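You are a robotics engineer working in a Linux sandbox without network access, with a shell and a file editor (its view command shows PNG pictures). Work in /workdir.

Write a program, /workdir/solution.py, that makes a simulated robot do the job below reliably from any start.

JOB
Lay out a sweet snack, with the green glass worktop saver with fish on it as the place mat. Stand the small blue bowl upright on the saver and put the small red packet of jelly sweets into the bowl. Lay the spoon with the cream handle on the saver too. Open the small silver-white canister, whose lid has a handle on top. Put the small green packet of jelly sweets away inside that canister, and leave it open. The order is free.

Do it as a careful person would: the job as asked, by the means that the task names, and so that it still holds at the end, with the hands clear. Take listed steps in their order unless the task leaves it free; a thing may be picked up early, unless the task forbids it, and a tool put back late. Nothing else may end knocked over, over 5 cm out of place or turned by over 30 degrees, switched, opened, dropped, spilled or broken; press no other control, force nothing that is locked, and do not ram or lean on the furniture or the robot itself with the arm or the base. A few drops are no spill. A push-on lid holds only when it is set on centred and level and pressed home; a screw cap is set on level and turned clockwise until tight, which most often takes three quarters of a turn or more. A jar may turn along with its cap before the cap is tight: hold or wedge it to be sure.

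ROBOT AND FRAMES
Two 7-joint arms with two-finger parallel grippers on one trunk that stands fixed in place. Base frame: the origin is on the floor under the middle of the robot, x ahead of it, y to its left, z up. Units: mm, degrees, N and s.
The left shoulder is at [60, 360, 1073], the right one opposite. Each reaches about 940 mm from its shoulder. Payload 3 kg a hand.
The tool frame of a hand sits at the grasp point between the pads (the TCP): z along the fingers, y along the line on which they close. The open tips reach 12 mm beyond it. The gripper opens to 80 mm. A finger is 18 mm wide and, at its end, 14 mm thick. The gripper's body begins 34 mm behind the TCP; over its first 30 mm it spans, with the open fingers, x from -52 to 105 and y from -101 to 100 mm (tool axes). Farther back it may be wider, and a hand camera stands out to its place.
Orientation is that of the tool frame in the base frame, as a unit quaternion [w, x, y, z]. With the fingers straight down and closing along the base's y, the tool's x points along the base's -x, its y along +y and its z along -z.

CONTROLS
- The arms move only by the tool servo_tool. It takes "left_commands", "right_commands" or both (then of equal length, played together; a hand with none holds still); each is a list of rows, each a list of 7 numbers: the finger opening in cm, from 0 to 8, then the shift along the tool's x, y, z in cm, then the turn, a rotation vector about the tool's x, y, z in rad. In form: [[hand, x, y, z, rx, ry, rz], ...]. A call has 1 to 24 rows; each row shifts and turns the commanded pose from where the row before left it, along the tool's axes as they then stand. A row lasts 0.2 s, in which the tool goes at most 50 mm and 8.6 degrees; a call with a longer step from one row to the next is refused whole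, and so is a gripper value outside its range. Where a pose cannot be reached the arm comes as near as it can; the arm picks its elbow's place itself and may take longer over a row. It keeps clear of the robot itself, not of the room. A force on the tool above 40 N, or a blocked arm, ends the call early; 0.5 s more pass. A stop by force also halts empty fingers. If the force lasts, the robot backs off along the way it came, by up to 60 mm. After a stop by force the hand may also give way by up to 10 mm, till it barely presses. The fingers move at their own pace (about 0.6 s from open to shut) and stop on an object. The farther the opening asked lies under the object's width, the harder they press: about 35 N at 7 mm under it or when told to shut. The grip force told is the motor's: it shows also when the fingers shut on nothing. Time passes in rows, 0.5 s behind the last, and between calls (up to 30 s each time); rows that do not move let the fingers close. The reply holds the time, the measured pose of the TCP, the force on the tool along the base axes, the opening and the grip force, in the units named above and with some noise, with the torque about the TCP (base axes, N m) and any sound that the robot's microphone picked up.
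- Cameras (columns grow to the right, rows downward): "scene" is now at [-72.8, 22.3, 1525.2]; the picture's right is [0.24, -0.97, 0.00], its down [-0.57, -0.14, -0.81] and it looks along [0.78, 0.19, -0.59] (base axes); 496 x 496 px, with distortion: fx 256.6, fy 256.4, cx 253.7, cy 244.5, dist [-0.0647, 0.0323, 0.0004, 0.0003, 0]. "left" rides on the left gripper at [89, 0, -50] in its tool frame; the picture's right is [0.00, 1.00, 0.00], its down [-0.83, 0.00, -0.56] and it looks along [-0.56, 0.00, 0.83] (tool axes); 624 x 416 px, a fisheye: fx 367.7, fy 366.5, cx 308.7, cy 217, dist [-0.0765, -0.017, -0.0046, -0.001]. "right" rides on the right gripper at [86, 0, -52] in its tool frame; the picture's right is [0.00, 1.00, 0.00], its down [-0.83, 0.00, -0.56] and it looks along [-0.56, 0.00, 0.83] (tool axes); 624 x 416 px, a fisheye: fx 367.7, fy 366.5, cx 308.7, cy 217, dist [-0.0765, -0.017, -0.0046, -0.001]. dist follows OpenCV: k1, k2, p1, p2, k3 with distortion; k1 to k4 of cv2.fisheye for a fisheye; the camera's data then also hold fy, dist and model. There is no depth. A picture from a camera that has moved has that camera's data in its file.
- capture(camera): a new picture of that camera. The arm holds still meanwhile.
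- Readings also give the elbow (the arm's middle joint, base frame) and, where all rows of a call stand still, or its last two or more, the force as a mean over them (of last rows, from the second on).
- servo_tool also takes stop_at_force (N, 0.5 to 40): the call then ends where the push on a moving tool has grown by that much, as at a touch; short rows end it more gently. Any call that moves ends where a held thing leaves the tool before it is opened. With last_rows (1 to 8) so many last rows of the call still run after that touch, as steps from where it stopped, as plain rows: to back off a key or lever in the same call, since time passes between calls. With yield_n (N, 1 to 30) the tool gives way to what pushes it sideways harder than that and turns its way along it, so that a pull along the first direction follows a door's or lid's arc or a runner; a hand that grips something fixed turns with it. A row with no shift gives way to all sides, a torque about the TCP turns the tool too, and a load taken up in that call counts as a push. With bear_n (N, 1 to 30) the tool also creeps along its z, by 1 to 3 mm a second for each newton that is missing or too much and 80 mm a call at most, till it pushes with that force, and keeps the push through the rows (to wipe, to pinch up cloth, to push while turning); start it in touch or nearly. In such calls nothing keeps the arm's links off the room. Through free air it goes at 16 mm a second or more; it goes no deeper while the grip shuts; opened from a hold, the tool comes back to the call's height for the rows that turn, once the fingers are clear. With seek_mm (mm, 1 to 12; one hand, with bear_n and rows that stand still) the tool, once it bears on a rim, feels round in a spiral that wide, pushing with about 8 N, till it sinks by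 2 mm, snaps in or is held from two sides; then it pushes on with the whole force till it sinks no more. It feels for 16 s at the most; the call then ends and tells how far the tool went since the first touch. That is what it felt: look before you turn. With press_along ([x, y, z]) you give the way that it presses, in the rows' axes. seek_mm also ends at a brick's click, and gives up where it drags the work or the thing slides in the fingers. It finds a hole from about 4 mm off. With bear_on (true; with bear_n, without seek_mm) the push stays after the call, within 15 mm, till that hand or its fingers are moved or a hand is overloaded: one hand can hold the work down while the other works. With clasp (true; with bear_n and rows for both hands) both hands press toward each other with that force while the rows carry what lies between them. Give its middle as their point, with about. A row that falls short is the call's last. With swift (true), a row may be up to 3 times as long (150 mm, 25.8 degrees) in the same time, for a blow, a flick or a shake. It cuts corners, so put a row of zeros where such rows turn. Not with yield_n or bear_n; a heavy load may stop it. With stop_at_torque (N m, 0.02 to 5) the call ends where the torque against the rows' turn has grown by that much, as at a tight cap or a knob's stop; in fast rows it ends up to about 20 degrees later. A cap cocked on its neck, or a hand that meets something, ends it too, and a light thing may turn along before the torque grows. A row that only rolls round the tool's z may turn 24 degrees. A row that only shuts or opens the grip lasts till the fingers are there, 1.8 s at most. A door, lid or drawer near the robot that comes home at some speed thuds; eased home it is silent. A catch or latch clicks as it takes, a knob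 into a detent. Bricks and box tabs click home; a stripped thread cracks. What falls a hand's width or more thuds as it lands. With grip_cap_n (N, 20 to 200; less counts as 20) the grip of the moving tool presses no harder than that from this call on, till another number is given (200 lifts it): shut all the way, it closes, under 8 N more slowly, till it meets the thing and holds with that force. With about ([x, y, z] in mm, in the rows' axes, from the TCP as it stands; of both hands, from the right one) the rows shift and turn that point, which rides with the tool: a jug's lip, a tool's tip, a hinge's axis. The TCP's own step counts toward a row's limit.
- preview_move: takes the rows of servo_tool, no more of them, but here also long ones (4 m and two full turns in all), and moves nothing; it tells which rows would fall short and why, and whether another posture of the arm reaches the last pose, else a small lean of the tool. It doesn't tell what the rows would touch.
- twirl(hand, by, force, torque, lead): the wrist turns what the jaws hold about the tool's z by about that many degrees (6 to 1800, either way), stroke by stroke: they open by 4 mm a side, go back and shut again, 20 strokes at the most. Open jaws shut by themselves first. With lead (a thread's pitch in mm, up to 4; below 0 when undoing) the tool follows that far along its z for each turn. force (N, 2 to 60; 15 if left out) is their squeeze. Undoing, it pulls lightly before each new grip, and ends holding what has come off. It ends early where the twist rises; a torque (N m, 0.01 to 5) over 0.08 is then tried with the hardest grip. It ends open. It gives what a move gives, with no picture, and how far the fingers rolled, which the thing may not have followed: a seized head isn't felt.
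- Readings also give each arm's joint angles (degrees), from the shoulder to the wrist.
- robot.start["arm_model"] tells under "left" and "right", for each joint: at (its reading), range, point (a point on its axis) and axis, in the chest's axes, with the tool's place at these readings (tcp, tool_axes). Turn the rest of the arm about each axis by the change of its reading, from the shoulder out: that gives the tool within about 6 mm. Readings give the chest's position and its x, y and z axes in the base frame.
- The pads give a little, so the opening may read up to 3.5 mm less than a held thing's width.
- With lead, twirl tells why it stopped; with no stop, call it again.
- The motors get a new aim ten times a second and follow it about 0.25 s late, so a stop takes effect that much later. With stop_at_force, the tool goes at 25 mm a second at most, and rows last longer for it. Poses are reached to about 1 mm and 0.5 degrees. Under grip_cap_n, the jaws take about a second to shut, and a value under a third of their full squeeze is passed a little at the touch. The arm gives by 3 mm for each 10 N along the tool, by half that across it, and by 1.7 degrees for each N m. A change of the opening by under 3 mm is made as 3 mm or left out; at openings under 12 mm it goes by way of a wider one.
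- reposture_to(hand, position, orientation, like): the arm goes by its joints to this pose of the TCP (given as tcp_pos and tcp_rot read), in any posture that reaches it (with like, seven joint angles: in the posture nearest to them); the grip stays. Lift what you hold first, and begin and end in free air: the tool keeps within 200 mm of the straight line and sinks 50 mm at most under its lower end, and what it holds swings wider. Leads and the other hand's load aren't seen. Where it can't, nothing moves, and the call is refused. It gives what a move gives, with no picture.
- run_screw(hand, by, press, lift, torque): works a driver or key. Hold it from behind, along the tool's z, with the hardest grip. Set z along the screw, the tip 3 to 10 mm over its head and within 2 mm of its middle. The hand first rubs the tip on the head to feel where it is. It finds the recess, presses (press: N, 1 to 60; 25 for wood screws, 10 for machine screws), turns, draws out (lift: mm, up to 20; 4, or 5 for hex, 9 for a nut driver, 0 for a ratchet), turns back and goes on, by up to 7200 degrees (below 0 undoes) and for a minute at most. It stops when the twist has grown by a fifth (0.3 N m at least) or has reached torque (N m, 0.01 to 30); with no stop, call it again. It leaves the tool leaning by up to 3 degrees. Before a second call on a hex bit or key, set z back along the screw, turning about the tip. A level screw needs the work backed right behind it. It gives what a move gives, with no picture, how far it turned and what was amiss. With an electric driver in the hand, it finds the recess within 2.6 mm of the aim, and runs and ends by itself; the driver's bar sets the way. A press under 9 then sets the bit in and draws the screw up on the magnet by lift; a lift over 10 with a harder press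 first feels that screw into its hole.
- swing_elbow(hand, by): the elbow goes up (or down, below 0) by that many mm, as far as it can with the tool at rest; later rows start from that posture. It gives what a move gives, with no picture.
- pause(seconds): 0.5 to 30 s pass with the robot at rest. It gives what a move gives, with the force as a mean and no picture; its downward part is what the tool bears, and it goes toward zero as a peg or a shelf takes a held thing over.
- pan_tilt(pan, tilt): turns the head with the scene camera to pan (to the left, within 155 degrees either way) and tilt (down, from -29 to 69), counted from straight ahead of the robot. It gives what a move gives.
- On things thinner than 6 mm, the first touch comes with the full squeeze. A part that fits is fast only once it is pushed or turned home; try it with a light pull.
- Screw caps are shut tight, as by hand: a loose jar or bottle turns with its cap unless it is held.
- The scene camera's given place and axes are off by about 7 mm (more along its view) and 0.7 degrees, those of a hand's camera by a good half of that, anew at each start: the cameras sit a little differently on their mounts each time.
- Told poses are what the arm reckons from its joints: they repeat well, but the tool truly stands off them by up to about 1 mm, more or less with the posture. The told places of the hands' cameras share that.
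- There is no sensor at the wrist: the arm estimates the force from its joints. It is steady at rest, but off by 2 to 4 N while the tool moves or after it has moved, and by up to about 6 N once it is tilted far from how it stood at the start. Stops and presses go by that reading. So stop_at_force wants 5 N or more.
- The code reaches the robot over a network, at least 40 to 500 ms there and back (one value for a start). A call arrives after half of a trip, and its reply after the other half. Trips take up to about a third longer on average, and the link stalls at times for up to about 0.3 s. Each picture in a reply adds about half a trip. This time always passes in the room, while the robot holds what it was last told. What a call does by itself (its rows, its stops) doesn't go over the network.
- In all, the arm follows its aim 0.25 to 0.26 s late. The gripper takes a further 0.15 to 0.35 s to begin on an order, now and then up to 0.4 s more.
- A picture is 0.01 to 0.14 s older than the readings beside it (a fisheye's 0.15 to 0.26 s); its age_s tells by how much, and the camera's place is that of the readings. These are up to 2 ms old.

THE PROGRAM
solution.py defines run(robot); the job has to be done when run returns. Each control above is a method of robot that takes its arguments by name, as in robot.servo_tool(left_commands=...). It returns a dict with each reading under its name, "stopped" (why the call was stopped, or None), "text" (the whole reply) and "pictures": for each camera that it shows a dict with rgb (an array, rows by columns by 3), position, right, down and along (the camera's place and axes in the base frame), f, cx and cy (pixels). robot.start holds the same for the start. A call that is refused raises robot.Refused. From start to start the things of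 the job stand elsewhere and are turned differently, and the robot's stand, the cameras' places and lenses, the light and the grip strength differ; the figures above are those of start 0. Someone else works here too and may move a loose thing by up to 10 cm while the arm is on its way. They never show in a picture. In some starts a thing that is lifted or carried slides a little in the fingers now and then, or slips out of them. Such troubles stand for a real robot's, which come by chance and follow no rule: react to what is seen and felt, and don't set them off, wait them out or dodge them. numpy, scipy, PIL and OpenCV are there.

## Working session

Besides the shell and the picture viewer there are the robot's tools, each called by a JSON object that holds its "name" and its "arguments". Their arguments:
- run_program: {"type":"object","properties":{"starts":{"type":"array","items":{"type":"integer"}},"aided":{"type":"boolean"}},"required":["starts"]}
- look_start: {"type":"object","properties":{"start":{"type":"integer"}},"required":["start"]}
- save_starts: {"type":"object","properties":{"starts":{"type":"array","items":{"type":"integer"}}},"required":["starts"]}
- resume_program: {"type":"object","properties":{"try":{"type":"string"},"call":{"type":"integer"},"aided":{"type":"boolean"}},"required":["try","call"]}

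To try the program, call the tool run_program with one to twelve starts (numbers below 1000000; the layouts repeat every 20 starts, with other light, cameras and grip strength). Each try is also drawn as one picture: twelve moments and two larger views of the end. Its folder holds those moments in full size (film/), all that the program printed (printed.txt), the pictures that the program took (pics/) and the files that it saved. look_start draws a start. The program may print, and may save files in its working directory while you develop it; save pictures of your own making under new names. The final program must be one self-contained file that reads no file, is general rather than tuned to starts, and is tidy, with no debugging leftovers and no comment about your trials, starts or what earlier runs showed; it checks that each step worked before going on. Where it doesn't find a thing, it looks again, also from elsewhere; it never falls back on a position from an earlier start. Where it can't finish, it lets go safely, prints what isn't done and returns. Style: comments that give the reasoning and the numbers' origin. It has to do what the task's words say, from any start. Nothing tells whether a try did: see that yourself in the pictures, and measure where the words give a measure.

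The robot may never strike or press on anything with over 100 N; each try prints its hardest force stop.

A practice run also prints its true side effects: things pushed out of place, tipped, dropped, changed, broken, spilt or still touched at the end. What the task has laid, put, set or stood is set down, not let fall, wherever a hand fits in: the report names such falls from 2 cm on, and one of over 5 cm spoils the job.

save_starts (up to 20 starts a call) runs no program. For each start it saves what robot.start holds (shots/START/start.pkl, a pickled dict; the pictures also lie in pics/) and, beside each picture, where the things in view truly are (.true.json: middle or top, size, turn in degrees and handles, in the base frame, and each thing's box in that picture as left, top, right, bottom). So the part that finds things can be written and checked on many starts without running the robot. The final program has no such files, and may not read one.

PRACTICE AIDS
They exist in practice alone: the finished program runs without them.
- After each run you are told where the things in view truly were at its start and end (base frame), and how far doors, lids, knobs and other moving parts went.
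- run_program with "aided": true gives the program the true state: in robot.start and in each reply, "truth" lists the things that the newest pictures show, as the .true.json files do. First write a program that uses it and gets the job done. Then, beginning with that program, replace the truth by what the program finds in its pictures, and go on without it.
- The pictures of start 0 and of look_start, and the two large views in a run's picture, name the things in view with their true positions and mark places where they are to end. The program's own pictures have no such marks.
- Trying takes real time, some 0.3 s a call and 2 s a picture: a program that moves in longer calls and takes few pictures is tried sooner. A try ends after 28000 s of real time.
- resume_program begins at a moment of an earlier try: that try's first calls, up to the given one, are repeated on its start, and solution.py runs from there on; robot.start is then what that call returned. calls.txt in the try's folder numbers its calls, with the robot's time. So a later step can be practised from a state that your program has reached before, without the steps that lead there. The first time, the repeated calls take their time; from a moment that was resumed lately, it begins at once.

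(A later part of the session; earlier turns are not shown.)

View /workdir/runs/008_start0/film.png

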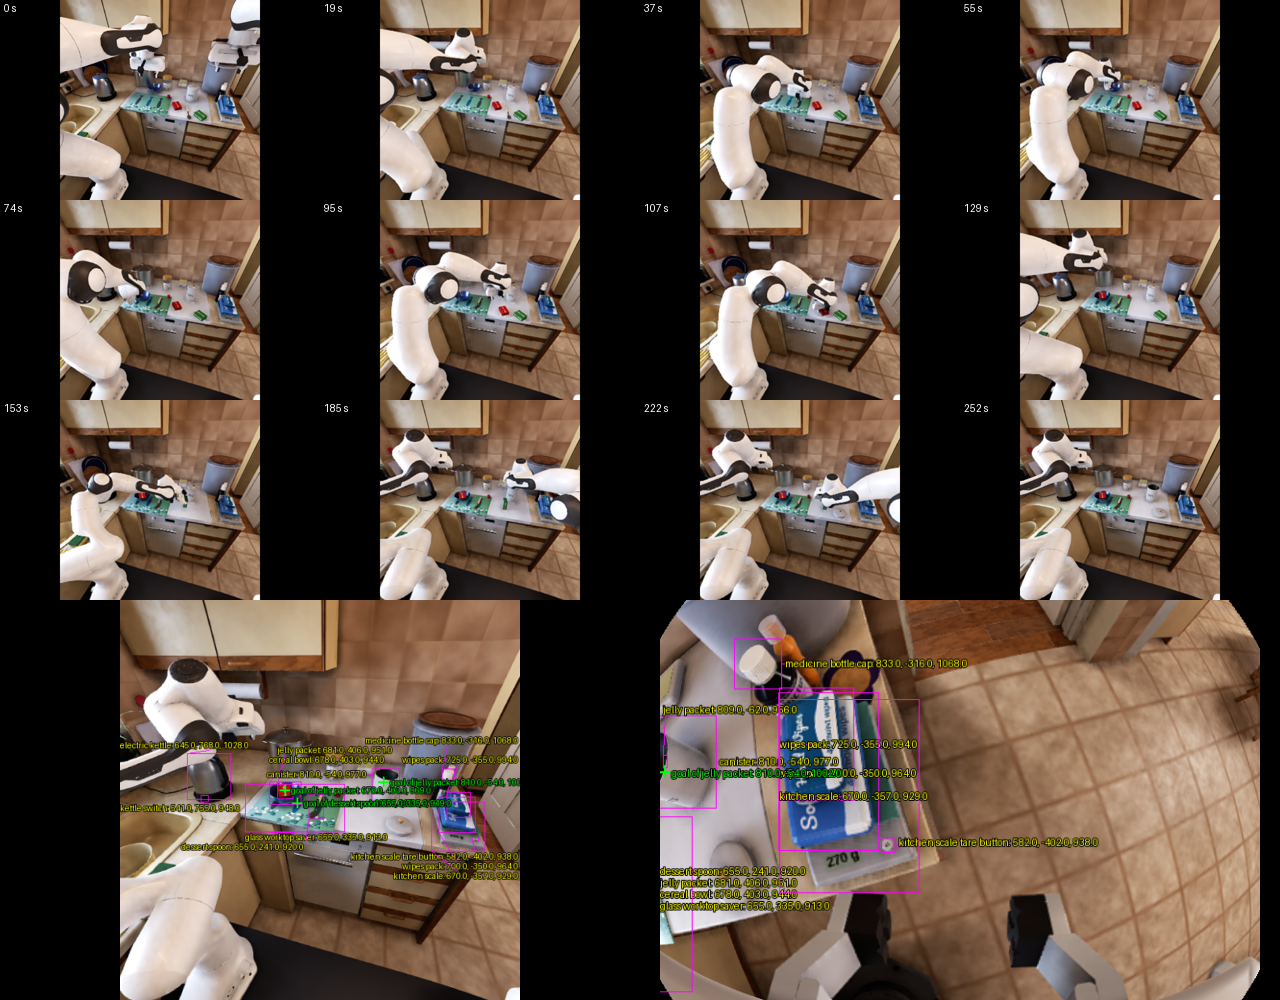

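```bash
cd /workdir; wc -l src/* dev/*.py; cat src/a_head.py src/b_see.py
```

```text
  229 src/a_head.py
  315 src/b_see.py
  139 src/c_arm.py
  281 src/d_plan.py
  298 src/e_job.py
   42 dev/base.py
   22 dev/cam.py
   12 dev/draw.py
   23 dev/e1.py
   39 dev/e2.py
   44 dev/e3.py
   18 dev/fx.py
   34 dev/layouts.py
  102 dev/mock.py
   10 dev/mont.py
   16 dev/t1.py
   16 dev/t2.py
   13 dev/t3.py
   51 dev/t4.py
   26 dev/t5.py
   17 dev/t6.py
   43 dev/t7.py
   45 dev/tp.py
   11 dev/tq.py
   15 dev/truthlib.py
   71 dev/wrap.py
 1932 total
"""Lay out a snack on the worktop saver and put the spare packet away in the canister.

Things are found in the hand cameras by fitting their known shapes to their colours.  A small
planner picks the hand, the grasp and the way from a model of the arm's reach and of the hand's
outline.  Every step is judged from a new picture and done again if it did not work.
Units are mm, degrees and N, in the base frame.
"""
import heapq
from collections import ChainMap, namedtuple
from functools import lru_cache, partial
from itertools import islice, product

import cv2
import numpy as np
from scipy.ndimage import map_coordinates
from scipy.optimize import minimize
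from scipy.spatial.transform import Rotation

# ---------------------------------------------------------------- the things, as measured

TOP = 910.0                          # height of the worktop
SAVER = (270.0, 400.0, 6.0)
PACKET = (85.0, 60.0, 30.0)
SPOON = (181.0, 32.0, 9.0)           # x runs toward the scoop
HANDLE = (88.0, 13.0, 9.0)           # the spoon's cream half
BOWL = (150.0, 150.0, 56.0)
BOWL_WALL = ((0, 3), (36, 4), (57, 20), (72, 53))       # radius and height of its middle line
BOWL_FLARE = 21.0                    # lean of that wall at the rim
BOWL_SEAT = 20.0                     # a packet lodges so high up the wall
CANISTER = (106.0, 106.0, 135.0)
CANISTER_WALL = ((0, 1), (52, 1), (52, 134))
RIM = TOP + CANISTER[2]
LID = (112.0, 112.0, 44.0)           # with its knob
LID_SKIRT = 14.0                     # so far it reaches down over the canister
LID_DOME = 26.0                      # height without the knob
KNOB = (22.0, 22.0, 12.0)
BOTTLE_TOP = (32.0, 32.0, 30.0)
JAR = (100.0, 100.0, 150.0)          # the glass jar with the wooden lid


class Setback(Exception):
    """A step went otherwise than planned."""


# ---------------------------------------------------------------- geometry

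def turn(axis, degrees):
    """Rotation matrix about x (0), y (1) or z (2); for an array of angles, one for each."""
    angle = np.radians(np.asarray(degrees, float))
    i, j = (axis + 1) % 3, (axis + 2) % 3
    m = np.zeros(angle.shape + (3, 3))
    m[..., axis, axis] = 1
    m[..., i, i] = m[..., j, j] = np.cos(angle)
    m[..., j, i] = np.sin(angle)
    m[..., i, j] = -np.sin(angle)
    return m


def heading(vector):
    return np.degrees(np.arctan2(vector[..., 1], vector[..., 0]))


def toward(degrees):
    return turn(2, degrees)[..., 0]


def wrap(degrees):
    return (degrees + 180) % 360 - 180


def length(vectors):
    return np.linalg.norm(vectors, axis=-1)


def unit(vectors):
    return vectors / (length(vectors)[..., None] + 1e-9)


def apart(one, other):
    """Distance between the middles of two solids, seen from above."""
    return length(one.centre[:2] - other.centre[:2])


def without(things, name):
    return {key: solid for key, solid in things.items() if key != name}


def ramp(values, zero, one):
    return np.clip((values - zero) / (one - zero), 0, 1)


def grid(*ranges):
    """Every combination of the values, as one flat array for each range."""
    return [a.ravel().astype(float) for a in np.meshgrid(*ranges, indexing="ij")]


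DOWN = np.diag([1.0, -1.0, -1.0])


def tool_axes(pose):
    """A pose is (x, y, z, yaw, tilt, roll).  Yaw is where the hand's camera side faces, tilt
    swings the fingers toward that side, and roll swings them along the line they close on."""
    return turn(2, pose[..., 3]) @ turn(1, -pose[..., 4]) @ turn(0, pose[..., 5]) @ DOWN


def carried(points, poses):
    """Points of the tool frame in the base frame, at each pose."""
    return poses[..., None, :3] + points @ np.swapaxes(tool_axes(poses), -1, -2)


def shifted(pose, up=0.0, back=0.0):
    """The pose raised, and drawn back along the fingers."""
    out = np.array(pose, float)
    out[..., :3] -= back * tool_axes(out)[..., 2]
    out[..., 2] += up
    return out


class Solid:
    """A box, or a cylinder about its own z.  A vessel has the section of its wall as well."""
    CUBE = np.array(list(product((-1.0, 1.0), repeat=3)))
    DRUM = np.array([(np.cos(a), np.sin(a), z) for z in (-1, 1) for a in np.arange(24) * np.pi / 12])

    def __init__(self, centre, size, axes=np.eye(3), rounded=False, wall=None):
        self.centre = np.array(centre, float)
        self.size = np.array(size, float)
        self.axes = axes
        self.rounded = rounded
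        self.wall = wall

    @classmethod
    def standing(cls, x, y, foot, size, yaw=0.0, **kind):
        return cls((x, y, foot + size[2] / 2), size, turn(2, yaw), **kind)

    @classmethod
    def between(cls, low, high):
        return cls(np.add(low, high) / 2, np.abs(np.subtract(high, low)))

    @property
    def yaw(self):
        return heading(self.axes[:, 0])

    @property
    def foot(self):
        return self.corners()[:, 2].min()

    @property
    def top(self):
        return self.corners()[:, 2].max()

    def moved(self, centre, axes):
        return Solid(centre, self.size, axes, self.rounded, self.wall)

    def out_of(self, pose):
        """This solid, given in the tool frame, with the tool at that pose."""
        axes = tool_axes(pose)
        return self.moved(pose[:3] + axes @ self.centre, axes @ self.axes)

    def into(self, pose):
        axes = tool_axes(pose).T
        return self.moved(axes @ (self.centre - pose[:3]), axes @ self.axes)

    def footed(self, up):
        """The same box with its axes renamed, so that z is the one nearest to `up`."""
        order = np.roll([0, 1, 2], 2 - np.abs(up @ self.axes).argmax())
        axes = self.axes[:, order]
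        return Solid(self.centre, self.size[order], axes if up @ axes[:, 2] > 0 else axes @ DOWN, self.rounded)

    def corners(self):
        return self.centre + ((self.DRUM if self.rounded else self.CUBE) * self.size / 2) @ self.axes.T

    def skin(self):
        """Points on the surface: 6 mm apart along the edges, which hit first, and 18 on the faces."""
        points = []
        for spacing, sides in ((6, 2), (18, 1)):
            ticks = np.column_stack(grid(*(np.linspace(-1, 1, int(s // spacing) + 2) for s in self.size)))
            points.append(ticks[(np.abs(ticks) == 1).sum(1) >= sides])
        points = np.vstack(points)
        if self.rounded:
            points[:, :2] = unit(points[:, :2]) * np.abs(points[:, :2]).max(1, keepdims=True)
        return self.centre + (points * self.size / 2) @ self.axes.T

    def distance(self, points):
        """Signed distance of points from the surface."""
        x, y, z = np.moveaxis((points - self.centre) @ self.axes, -1, 0)
        a, b, c = self.size / 2
        if self.wall is not None:
            section = np.hypot(x, y) + 1j * (z + c)
            joints = [complex(*point) for point in self.wall]
            nearest = [p + (q - p) * np.clip(((section - p) / (q - p)).real, 0, 1) for p, q in zip(joints, joints[1:])]
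            return np.abs(section - np.array(nearest)).min(0) - (a - self.wall[-1][0])
        gaps = (np.hypot(x, y) - a, abs(z) - c) if self.rounded else (abs(x) - a, abs(y) - b, abs(z) - c)
        return np.sqrt(sum(np.maximum(g, 0) ** 2 for g in gaps)) + np.minimum(np.maximum.reduce(gaps), 0)

    def inset(self, points):
        """How far points lie inside the outline, seen from above; below 0 for those outside."""
        return -Solid(self.centre, (*self.size[:2], 1e4), self.axes, self.rounded).distance(points)


def finger_parts(opening):
    """Pad, bend and root of both fingers in the tool frame: they thicken outward to 26 mm."""
    spans = ((0, 15, 12, -6), (7, 22, -6, -14), (13, 26, -14, -34))
    return [Solid.between((-9, side * (opening / 2 + inner), front), (9, side * (opening / 2 + outer), back))
            for side in (-1, 1) for inner, outer, front, back in spans]


# The rest of the hand in the tool frame: shell, the small box on its back, camera with its stalk.
SHELL = Solid.between((-21, -101, -34), (21, 101, -114))
HAND_PARTS = (SHELL, Solid.between((-54, -22, -44), (-21, 22, -88)), Solid.between((21, -20, -39), (109, 20, -90)))


@lru_cache(maxsize=None)
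def hand_skin(opening):
    return np.vstack([part.skin() for part in (*finger_parts(opening), *HAND_PARTS)])


def fixtures(x, y):
    """The white worktop and what stands round it, measured from its near right corner."""
    return {
        "worktop": Solid.between((x, y, 0), (x + 620, y + 1400, TOP)),
        "side top": Solid.between((x, y - 260, 0), (x + 620, y, TOP)),
        "scale": Solid.between((x + 18, y - 220, TOP), (x + 260, y - 57, TOP + 42)),
        "large wipes": Solid.between((x + 80, y - 195, TOP), (x + 275, y - 76, TOP + 72)),
        "small wipes": Solid.between((x + 120, y - 180, TOP), (x + 265, y - 90, TOP + 103)),
        "bottles": Solid.between((x + 260, y - 160, TOP), (x + 385, y - 56, TOP + 180)),
        "crock": Solid.standing(x + 512, y - 83, TOP, (310, 310, 350), rounded=True),
        "kettle": Solid.standing(x + 117, y + 1014, TOP, (240, 240, 260), rounded=True),
        "cupboard": Solid.between((x + 280, y + 300, TOP + 440), (x + 620, y + 1400, TOP + 1200)),
    }

# ---------------------------------------------------------------- seeing

def fisheye(picture, directions):
    """Pixels of a hand camera for directions in the base frame."""
    x, y, z = np.moveaxis(directions @ np.array([picture["right"], picture["down"], picture["along"]]).T, -1, 0)
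    radius = np.hypot(x, y) + 1e-9
    angle = np.arctan2(radius, z)
    scale = angle * np.polyval([*picture["dist"][::-1], 1], angle * angle) / radius
    return np.stack([picture["f"] * scale * x + picture["cx"], picture["fy"] * scale * y + picture["cy"]], -1)


def mounting_error(picture, pose, opening):
    """Shift of a hand camera from its told place, in tool axes.

    The black pads are in every picture and their place is known, so the camera is shifted until
    their outline lies on the dark-to-light edges.  That ties it to the very point that grasps.
    """
    edges = (((9, 1.5, 9.7), (9, 9.6, 9.7), (0, 0, 1), 5),           # from, to, outward, samples
             ((9, 9.6, 9.7), (9, 9.6, -4.4), (0, 1, 0), 8),
             ((9, 9.6, -4.4), (-9, 8.8, -5.1), (0, 1, 0), 8),
             ((-9, 8.8, -5.1), (-9, 1.5, -5.1), (-1, 0, 0), 5))
    points = np.vstack([np.linspace(a, b, n + 2)[1:-1] for a, b, _, n in edges]) + (0, opening / 2, 0)
    outward = np.vstack([np.tile(out, (n, 1)) for _, _, out, n in edges])
    points, outward = (np.vstack([v, v * (1, -1, 1)]) for v in (points, outward))
    light = np.log(picture["rgb"].mean(2) + 20)

    def light_at(spots, shifts):
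        uv = fisheye(picture, carried(spots - shifts[:, None], pose) - picture["position"])
        return map_coordinates(light, [uv[..., 1], uv[..., 0]], order=1, mode="nearest")

    best = np.zeros(3)
    for span, count, across in ((12, 17, 1.2), (1.5, 7, 0.5), (0.5, 7, 0.35)):
        shifts = best + np.array(list(product(np.linspace(-span, span, count), repeat=3)))
        step = light_at(points + across * outward, shifts) - light_at(points - across * outward, shifts)
        best = shifts[np.clip(step, -1, 1).mean(1).argmax()]
    return best


class View:
    """A hand picture with its fisheye undone, so that straight edges are straight.

    Colours are logarithms taken against the white worktop, which cancels brightness and cast:
    light is log G, red is log R/G and blue is log B/G.
    """
    FOCAL, MIDDLE = 300.0, np.array([400, 300])       # pixels: holds the whole picture

    def __init__(self, picture, pose, opening, shift):
        self.eye = picture["position"] + tool_axes(pose) @ shift
        self.axes = np.array([picture["right"], picture["down"], picture["along"]]).T
        rgb = cv2.GaussianBlur(picture["rgb"].astype(np.float32), (0, 0), 0.7)
        rows, cols = np.indices(rgb.shape[:2])
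        clear = (np.hypot(cols - picture["cx"], rows - picture["cy"]) < 0.9 * picture["f"]).astype(np.uint8)
        for part in finger_parts(opening):
            uv = fisheye(picture, carried(part.corners(), pose) - self.eye)
            cv2.fillPoly(clear, [cv2.convexHull(uv.round().astype(np.int32))], 0)
        uv = fisheye(picture, carried(np.linspace((22, -101, -34), (22, 101, -34), 15), pose) - self.eye)
        cv2.fillPoly(clear, [np.vstack([uv, uv[[-1, 0]] + (0, 999)]).round().astype(np.int32)], 0)     # the shell
        clear = cv2.erode(clear, np.ones((7, 7), np.uint8), borderValue=0)

        # The mapping is smooth, so every fourth pixel of it is enough.
        coarse = np.dstack(np.meshgrid(*(np.arange(half // 2) * 4 + 1.5 for half in self.MIDDLE)))
        source = cv2.resize(fisheye(picture, self.rays(coarse)).astype(np.float32), None, fx=4, fy=4)
        self.valid = cv2.remap(clear, source, None, cv2.INTER_NEAREST) > 0
        self.covered = np.zeros_like(self.valid)      # where a known thing may hide what is behind it
        r, g, b = cv2.split(np.log(cv2.remap(rgb, source, None, cv2.INTER_LINEAR) + 8))
        colour = np.dstack([g, r - g, b - g])
        grey = colour[self.valid & (np.abs(r - g) < 0.14) & (np.abs(b - g) < 0.12) & (g > 4.3)][::7]
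        white = np.median(grey, axis=0) if len(grey) > 200 else (5.18, 0.02, 0.04)     # else the usual white
        self.light, self.red, self.blue = cv2.split(colour - np.float32(white))

    def rays(self, pixels):
        flat = (pixels - self.MIDDLE) / self.FOCAL
        return np.concatenate([flat, np.ones_like(flat[..., :1])], -1) @ self.axes.T

    def pixels(self, points):
        local = (points - self.eye) @ self.axes
        return self.MIDDLE + self.FOCAL * local[..., :2] / np.maximum(local[..., 2:], 5)

    def places(self, pixels, height):
        """Where the rays of these pixels come down to that height."""
        rays = self.rays(pixels)
        return self.eye[:2] + rays[..., :2] * (self.eye[2] - height) / np.maximum(-rays[..., 2:], 0.01)

    def outline(self, solid, rim=0):
        """Window of the view round a solid, the share of each pixel it covers, its whole area."""
        hull = cv2.convexHull(self.pixels(solid.corners()).astype(np.float32))[:, 0]
        low = np.clip(hull.min(0).astype(int) - 1 - rim, 0, 2 * self.MIDDLE - 1)
        high = np.clip(hull.max(0).astype(int) + 3 + rim, low + 1, 2 * self.MIDDLE)
        mask = np.zeros((high - low)[::-1], np.uint8)
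        cv2.fillConvexPoly(mask, ((hull - low) * 16).round().astype(np.int32), 255, cv2.LINE_AA, 4)
        return np.s_[low[1]:high[1], low[0]:high[0]], mask * np.float32(1 / 255), cv2.contourArea(hull)

    def footprint(self, solid):
        """The pixels that a solid takes up, and three more all round."""
        out = np.zeros_like(self.valid)
        if (solid.centre - self.eye) @ self.axes[:, 2] > 0:
            window, mask, _ = self.outline(solid, 3)
            out[window] = cv2.dilate(mask, np.ones((7, 7), np.uint8)) > 0
        return out

    def hide(self, solid):
        self.valid &= ~self.footprint(solid)

    def cover(self, solid):
        self.covered |= self.footprint(solid)

    def mean(self, values, solid, counted=None):
        """Mean of the values over what shows of a solid, and the share of it that shows."""
        window, mask, area = self.outline(solid)
        mask *= (self.valid if counted is None else counted)[window]
        return float((values[window] * mask).sum() / (mask.sum() + 1e-6)), float(mask.sum() / (area + 1e-6))

    def blobs(self, evidence):
        """Outlines of the blobs of evidence, and the evidence with print and glints in them filled."""
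        marked = cv2.morphologyEx(((evidence > 0.5) & self.valid).astype(np.uint8), cv2.MORPH_CLOSE, np.ones((5, 5)))
        contours = [c for c in cv2.findContours(marked, cv2.RETR_EXTERNAL, cv2.CHAIN_APPROX_SIMPLE)[0]
                    if cv2.contourArea(c) > 40]
        filled = cv2.drawContours(np.zeros_like(marked), contours, -1, 1, cv2.FILLED)
        return contours, np.maximum(evidence, cv2.erode(filled, np.ones((3, 3))))

    def fit(self, evidence, shape, start, steps):
        """Move shape(*values) until it covers the most evidence and the least else.

        Gives the solid, its merit (the evidence within it less that in a band round it) and the
        share of it that shows.
        """
        counted = self.valid & (~self.covered | (evidence > 0.5))
        gain = (2 * evidence - 1) * counted

        def cost(values):
            window, mask, _ = self.outline(shape(*values))
            return -float((gain[window] * mask).sum())

        simplex = np.vstack([start, start + np.diag(steps)])
        options = {"initial_simplex": simplex, "xatol": 0.3, "fatol": 1e9, "maxfev": 160}
        solid = shape(*minimize(cost, start, method="Nelder-Mead", options=options).x)
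        window, mask, _ = self.outline(solid, 8)
        band = (cv2.dilate(mask, np.ones((15, 15))) - cv2.dilate(mask, np.ones((3, 3)))) * counted[window]
        inside, shown = self.mean(evidence, solid, counted)
        return solid, inside - float((evidence[window] * band).sum() / (band.sum() + 1e-6)), shown

    def find(self, evidence, shapes, allowed, least_merit, least_shown):
        """Best fit of one of the shapes (functions of x, y, yaw) to a blob of evidence, or None.

        A shape must beat those before it in the list by a little.
        """
        contours, evidence = self.blobs(evidence)
        best, best_merit = None, least_merit
        for contour, (rank, shape) in product(contours, enumerate(shapes)):
            sample = shape(*self.places(contour[:, 0].mean(0), TOP), 0)
            flat = self.places(contour[:, 0], sample.centre[2]).astype(np.float32)
            (x, y), (wide, high), yaw = cv2.minAreaRect(flat)
            yaw += 90 * ((wide > high) != (sample.size[0] > sample.size[1]))
            ratio = cv2.contourArea(contour) / (self.outline(shape(x, y, yaw))[2] + 1e-6)
            if not (0.55 * least_shown < ratio < 1.9 and allowed(x, y)):
                continue
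            step = sample.size[:2].min() / 8 + 1
            if sample.rounded:
                fits = [self.fit(evidence, lambda x, y: shape(x, y, 0), np.array([x, y]), (step, step))]
            else:       # seen aslant, a tall box's blob may be longest across the box
                turns = (0, 60, 120) if sample.size[2] > 20 else (0,)
                fits = [self.fit(evidence, shape, np.array([x, y, yaw + t]), (step, step, 10)) for t in turns]
            for solid, merit, shown in fits:
                if merit - 0.02 * rank > best_merit and shown >= least_shown:
                    best, best_merit = solid, merit - 0.02 * rank
        return best

    # Each limit below lies about midway between a thing's colour and that of what lies around it.

    def reddish(self):
        return ramp(self.red, 0.6, 1.1)

    def greenish(self):
        """The packet's leaf green: the saver's green has far more blue in it."""
        return ramp(self.red, -0.2, -0.45) * ramp(self.blue, -0.36, -0.56)

    def sea_green(self):
        return ramp(self.red, -0.08, -0.2) * ramp(self.blue, -0.62, -0.48) * ramp(self.light, -1.8, -1.4)

    def bluish(self):
        """The bowl's inside, which is nearly black at the bottom."""
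        return np.maximum(ramp(self.blue - self.red, 0.3, 0.6) * ramp(self.blue, 0.12, 0.3),
                          ramp(self.light, -1.3, -1.7) * ramp(self.blue - self.red, -0.1, 0.1))

    def wooden(self):
        return (ramp(self.red - self.blue, 0.3, 0.6) * ramp(self.red, 0.1, 0.2) * ramp(self.red, 0.9, 0.7)
                * ramp(self.blue, -0.15, -0.3))

    def cream(self):
        """Yellowish without being brown or green, and no darker than the surroundings."""
        around = cv2.medianBlur(np.clip(self.light * 60 + 180, 0, 255).astype(np.uint8), 45) / np.float32(60) - 3
        return (ramp(-self.blue - self.red, 0.03, 0.09) * ramp(self.blue, -0.04, -0.1)
                * ramp(self.red, -0.14, -0.04) * ramp(self.light - around, -0.12, 0.04))

    def dark(self):
        return ramp(self.light, -0.4, -0.8)


def find_corner(view):
    """Near right corner of the white worktop: white inside, the floor before it, beige beside it."""
    xs, ys = np.arange(400, 900, 2.0), np.arange(-520, 100, 2.0)
    uv = view.pixels(np.column_stack(grid(xs, ys, [TOP]))).reshape(len(xs), len(ys), 2).astype(np.float32)
    white = ramp(np.abs(view.red - view.blue), 0.24, 0.12) * ramp(view.light, -0.9, -0.6)
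    total = cv2.integral(cv2.remap((2 * white - 1) * view.valid, uv, None, cv2.INTER_NEAREST))
    i, j = np.ogrid[20:len(xs) - 100, 20:len(ys) - 100]

    def mean(i0, i1, j0, j1):
        area = (i1 - i0) * (j1 - j0)
        return (total[i + i1, j + j1] - total[i + i0, j + j1] - total[i + i1, j + j0] + total[i + i0, j + j0]) / area

    front = mean(0, 15, 0, 100) - mean(-15, 0, 0, 100)
    seam = mean(0, 100, 0, 15) - mean(0, 100, -15, 0)
    row, col = np.unravel_index((front + seam).argmax(), front.shape)
    if min(front[row, col], seam[row, col]) < 0.9:        # of 2 for a flawless edge
        return None
    return xs[row + 20] - 1, ys[col + 20] - 1


def find_spoon(view, handle):
    """The cream handle gives the line; the steel, darker than any ground here, gives the way."""
    steel = ramp(view.light, -0.15, -0.6) * ramp(view.red, -0.15, -0.05) * ramp(view.red, 0.7, 0.5)
    options = []
    for yaw in (handle.yaw, handle.yaw + 180):
        centre = handle.centre + (SPOON[0] - HANDLE[0]) / 2 * toward(yaw)
        neck, scoop = (view.mean(steel, Solid(centre + at * toward(yaw), size, turn(2, yaw)))[0]
                       for at, size in ((18, (36, 5, 1)), (66, (30, 18, 1))))
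        options.append((neck + scoop / 2, Solid(centre, SPOON, turn(2, yaw))))
    merit, spoon = max(options, key=lambda option: option[0])
    return spoon if merit > 0.3 else None


PACKETS = {"red packet": View.reddish, "green packet": View.greenish}
LIES = (PACKET, (PACKET[0], PACKET[2], PACKET[1]), (PACKET[1], PACKET[2], PACKET[0]))     # flat, on edge, on end


def in_hand(view, arm):
    """The load as it now sits between the pads, where it can slide two ways and swivel."""
    if arm.holding not in PACKETS:
        return arm.load

    def slid(x, z, pitch):
        return arm.load.moved(arm.load.centre + (x, 0, z), turn(1, pitch) @ arm.load.axes).out_of(arm.pose)

    solid, merit, _ = view.fit(view.blobs(PACKETS[arm.holding](view))[1], slid, np.zeros(3), (4, 4, 6))
    return solid.into(arm.pose) if merit > 0.6 else arm.load


def sightings(view, known, held):
    """The things that a view shows well, by name.  What is known helps to tell them apart."""
    found = {}
    things = ChainMap(found, without(known, held))

    def over(name, x, y, beyond=0.0):
        return name in things and things[name].inset(np.array([x, y, TOP])) > -beyond

    def on_worktop(x, y):
        return over("worktop", x, y, 25)

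    def ground(x, y):
        return TOP + SAVER[2] * over("saver", x, y)

    def bed(x, y):
        return things["bowl"].foot + BOWL_SEAT if over("bowl", x, y, -35) else ground(x, y)

    def box(size, floor=ground):
        return lambda x, y, yaw: Solid.standing(x, y, floor(x, y), size, yaw)

    def disc(diameter, height, floor=lambda x, y: TOP, thickness=1):
        size = (diameter, diameter, thickness)
        return lambda x, y, yaw: Solid.standing(x, y, floor(x, y) + height - thickness, size, rounded=True)

    def drum(at, foot, size, wall=None):
        return Solid.standing(*at.centre[:2], foot, size, rounded=True, wall=wall)

    if "worktop" not in known:
        corner = find_corner(view)
        if corner is None:
            return found
        found.update(fixtures(*corner))
    for name in ("canister", "lid", "jar", "bowl"):
        if name in things:
            view.cover(things[name])

    if saver := view.find(view.sea_green(), [box(SAVER, lambda x, y: TOP)], on_worktop, 0.6, 0.7):
        found["saver"] = saver
    if held != "bowl" and (rim := view.find(view.bluish(), [disc(147, BOWL[2], ground)], on_worktop, 0.6, 0.4)):
        found["bowl"] = drum(rim, rim.top - BOWL[2], BOWL, BOWL_WALL)
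    for name in PACKETS:
        shapes = [box(lie, bed) for lie in LIES]
        if held != name and (packet := view.find(PACKETS[name](view), shapes, on_worktop, 0.7, 0.6)):
            found[name] = packet
    if held != "spoon" and (handle := view.find(view.cream(), [box(HANDLE)], on_worktop, 0.5, 0.75)):
        if spoon := find_spoon(view, handle):
            found["spoon"] = spoon

    for name in ("bowl", "spoon", *PACKETS):      # they could pass for the smaller or darker things below
        if name in things and not (name in PACKETS and over("canister", *things[name].centre[:2])):
            view.hide(things[name])
    if top := view.find(view.reddish(), [disc(BOTTLE_TOP[0], 30, ground, 30)], on_worktop, 0.7, 0.9):
        found["bottle top"] = top
    wooden = view.wooden()
    if cover := view.find(wooden, [disc(JAR[0], JAR[2], thickness=20)], on_worktop, 0.6, 0.6):
        found["jar"] = drum(cover, TOP, JAR)
    shut = CANISTER[2] - LID_SKIRT + LID[2]
    knobs = [disc(21, shut - 3, thickness=6), disc(21, LID[2] - 3, ground, 6)]
    if held != "lid" and (knob := view.find(wooden, knobs, on_worktop, 0.55, 0.9)):
        found["lid"] = drum(knob, knob.top + 3 - LID[2], LID)
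        if knob.top > RIM:
            found["canister"] = drum(knob, TOP, CANISTER, CANISTER_WALL)
    if "canister" in known and "canister" not in found:
        near = partial(over, "canister", beyond=80)
        if mouth := view.find(view.dark(), [disc(102, CANISTER[2])], near, 0.5, 0.35):
            found["canister"] = drum(mouth, TOP, CANISTER, CANISTER_WALL)
    return found
```

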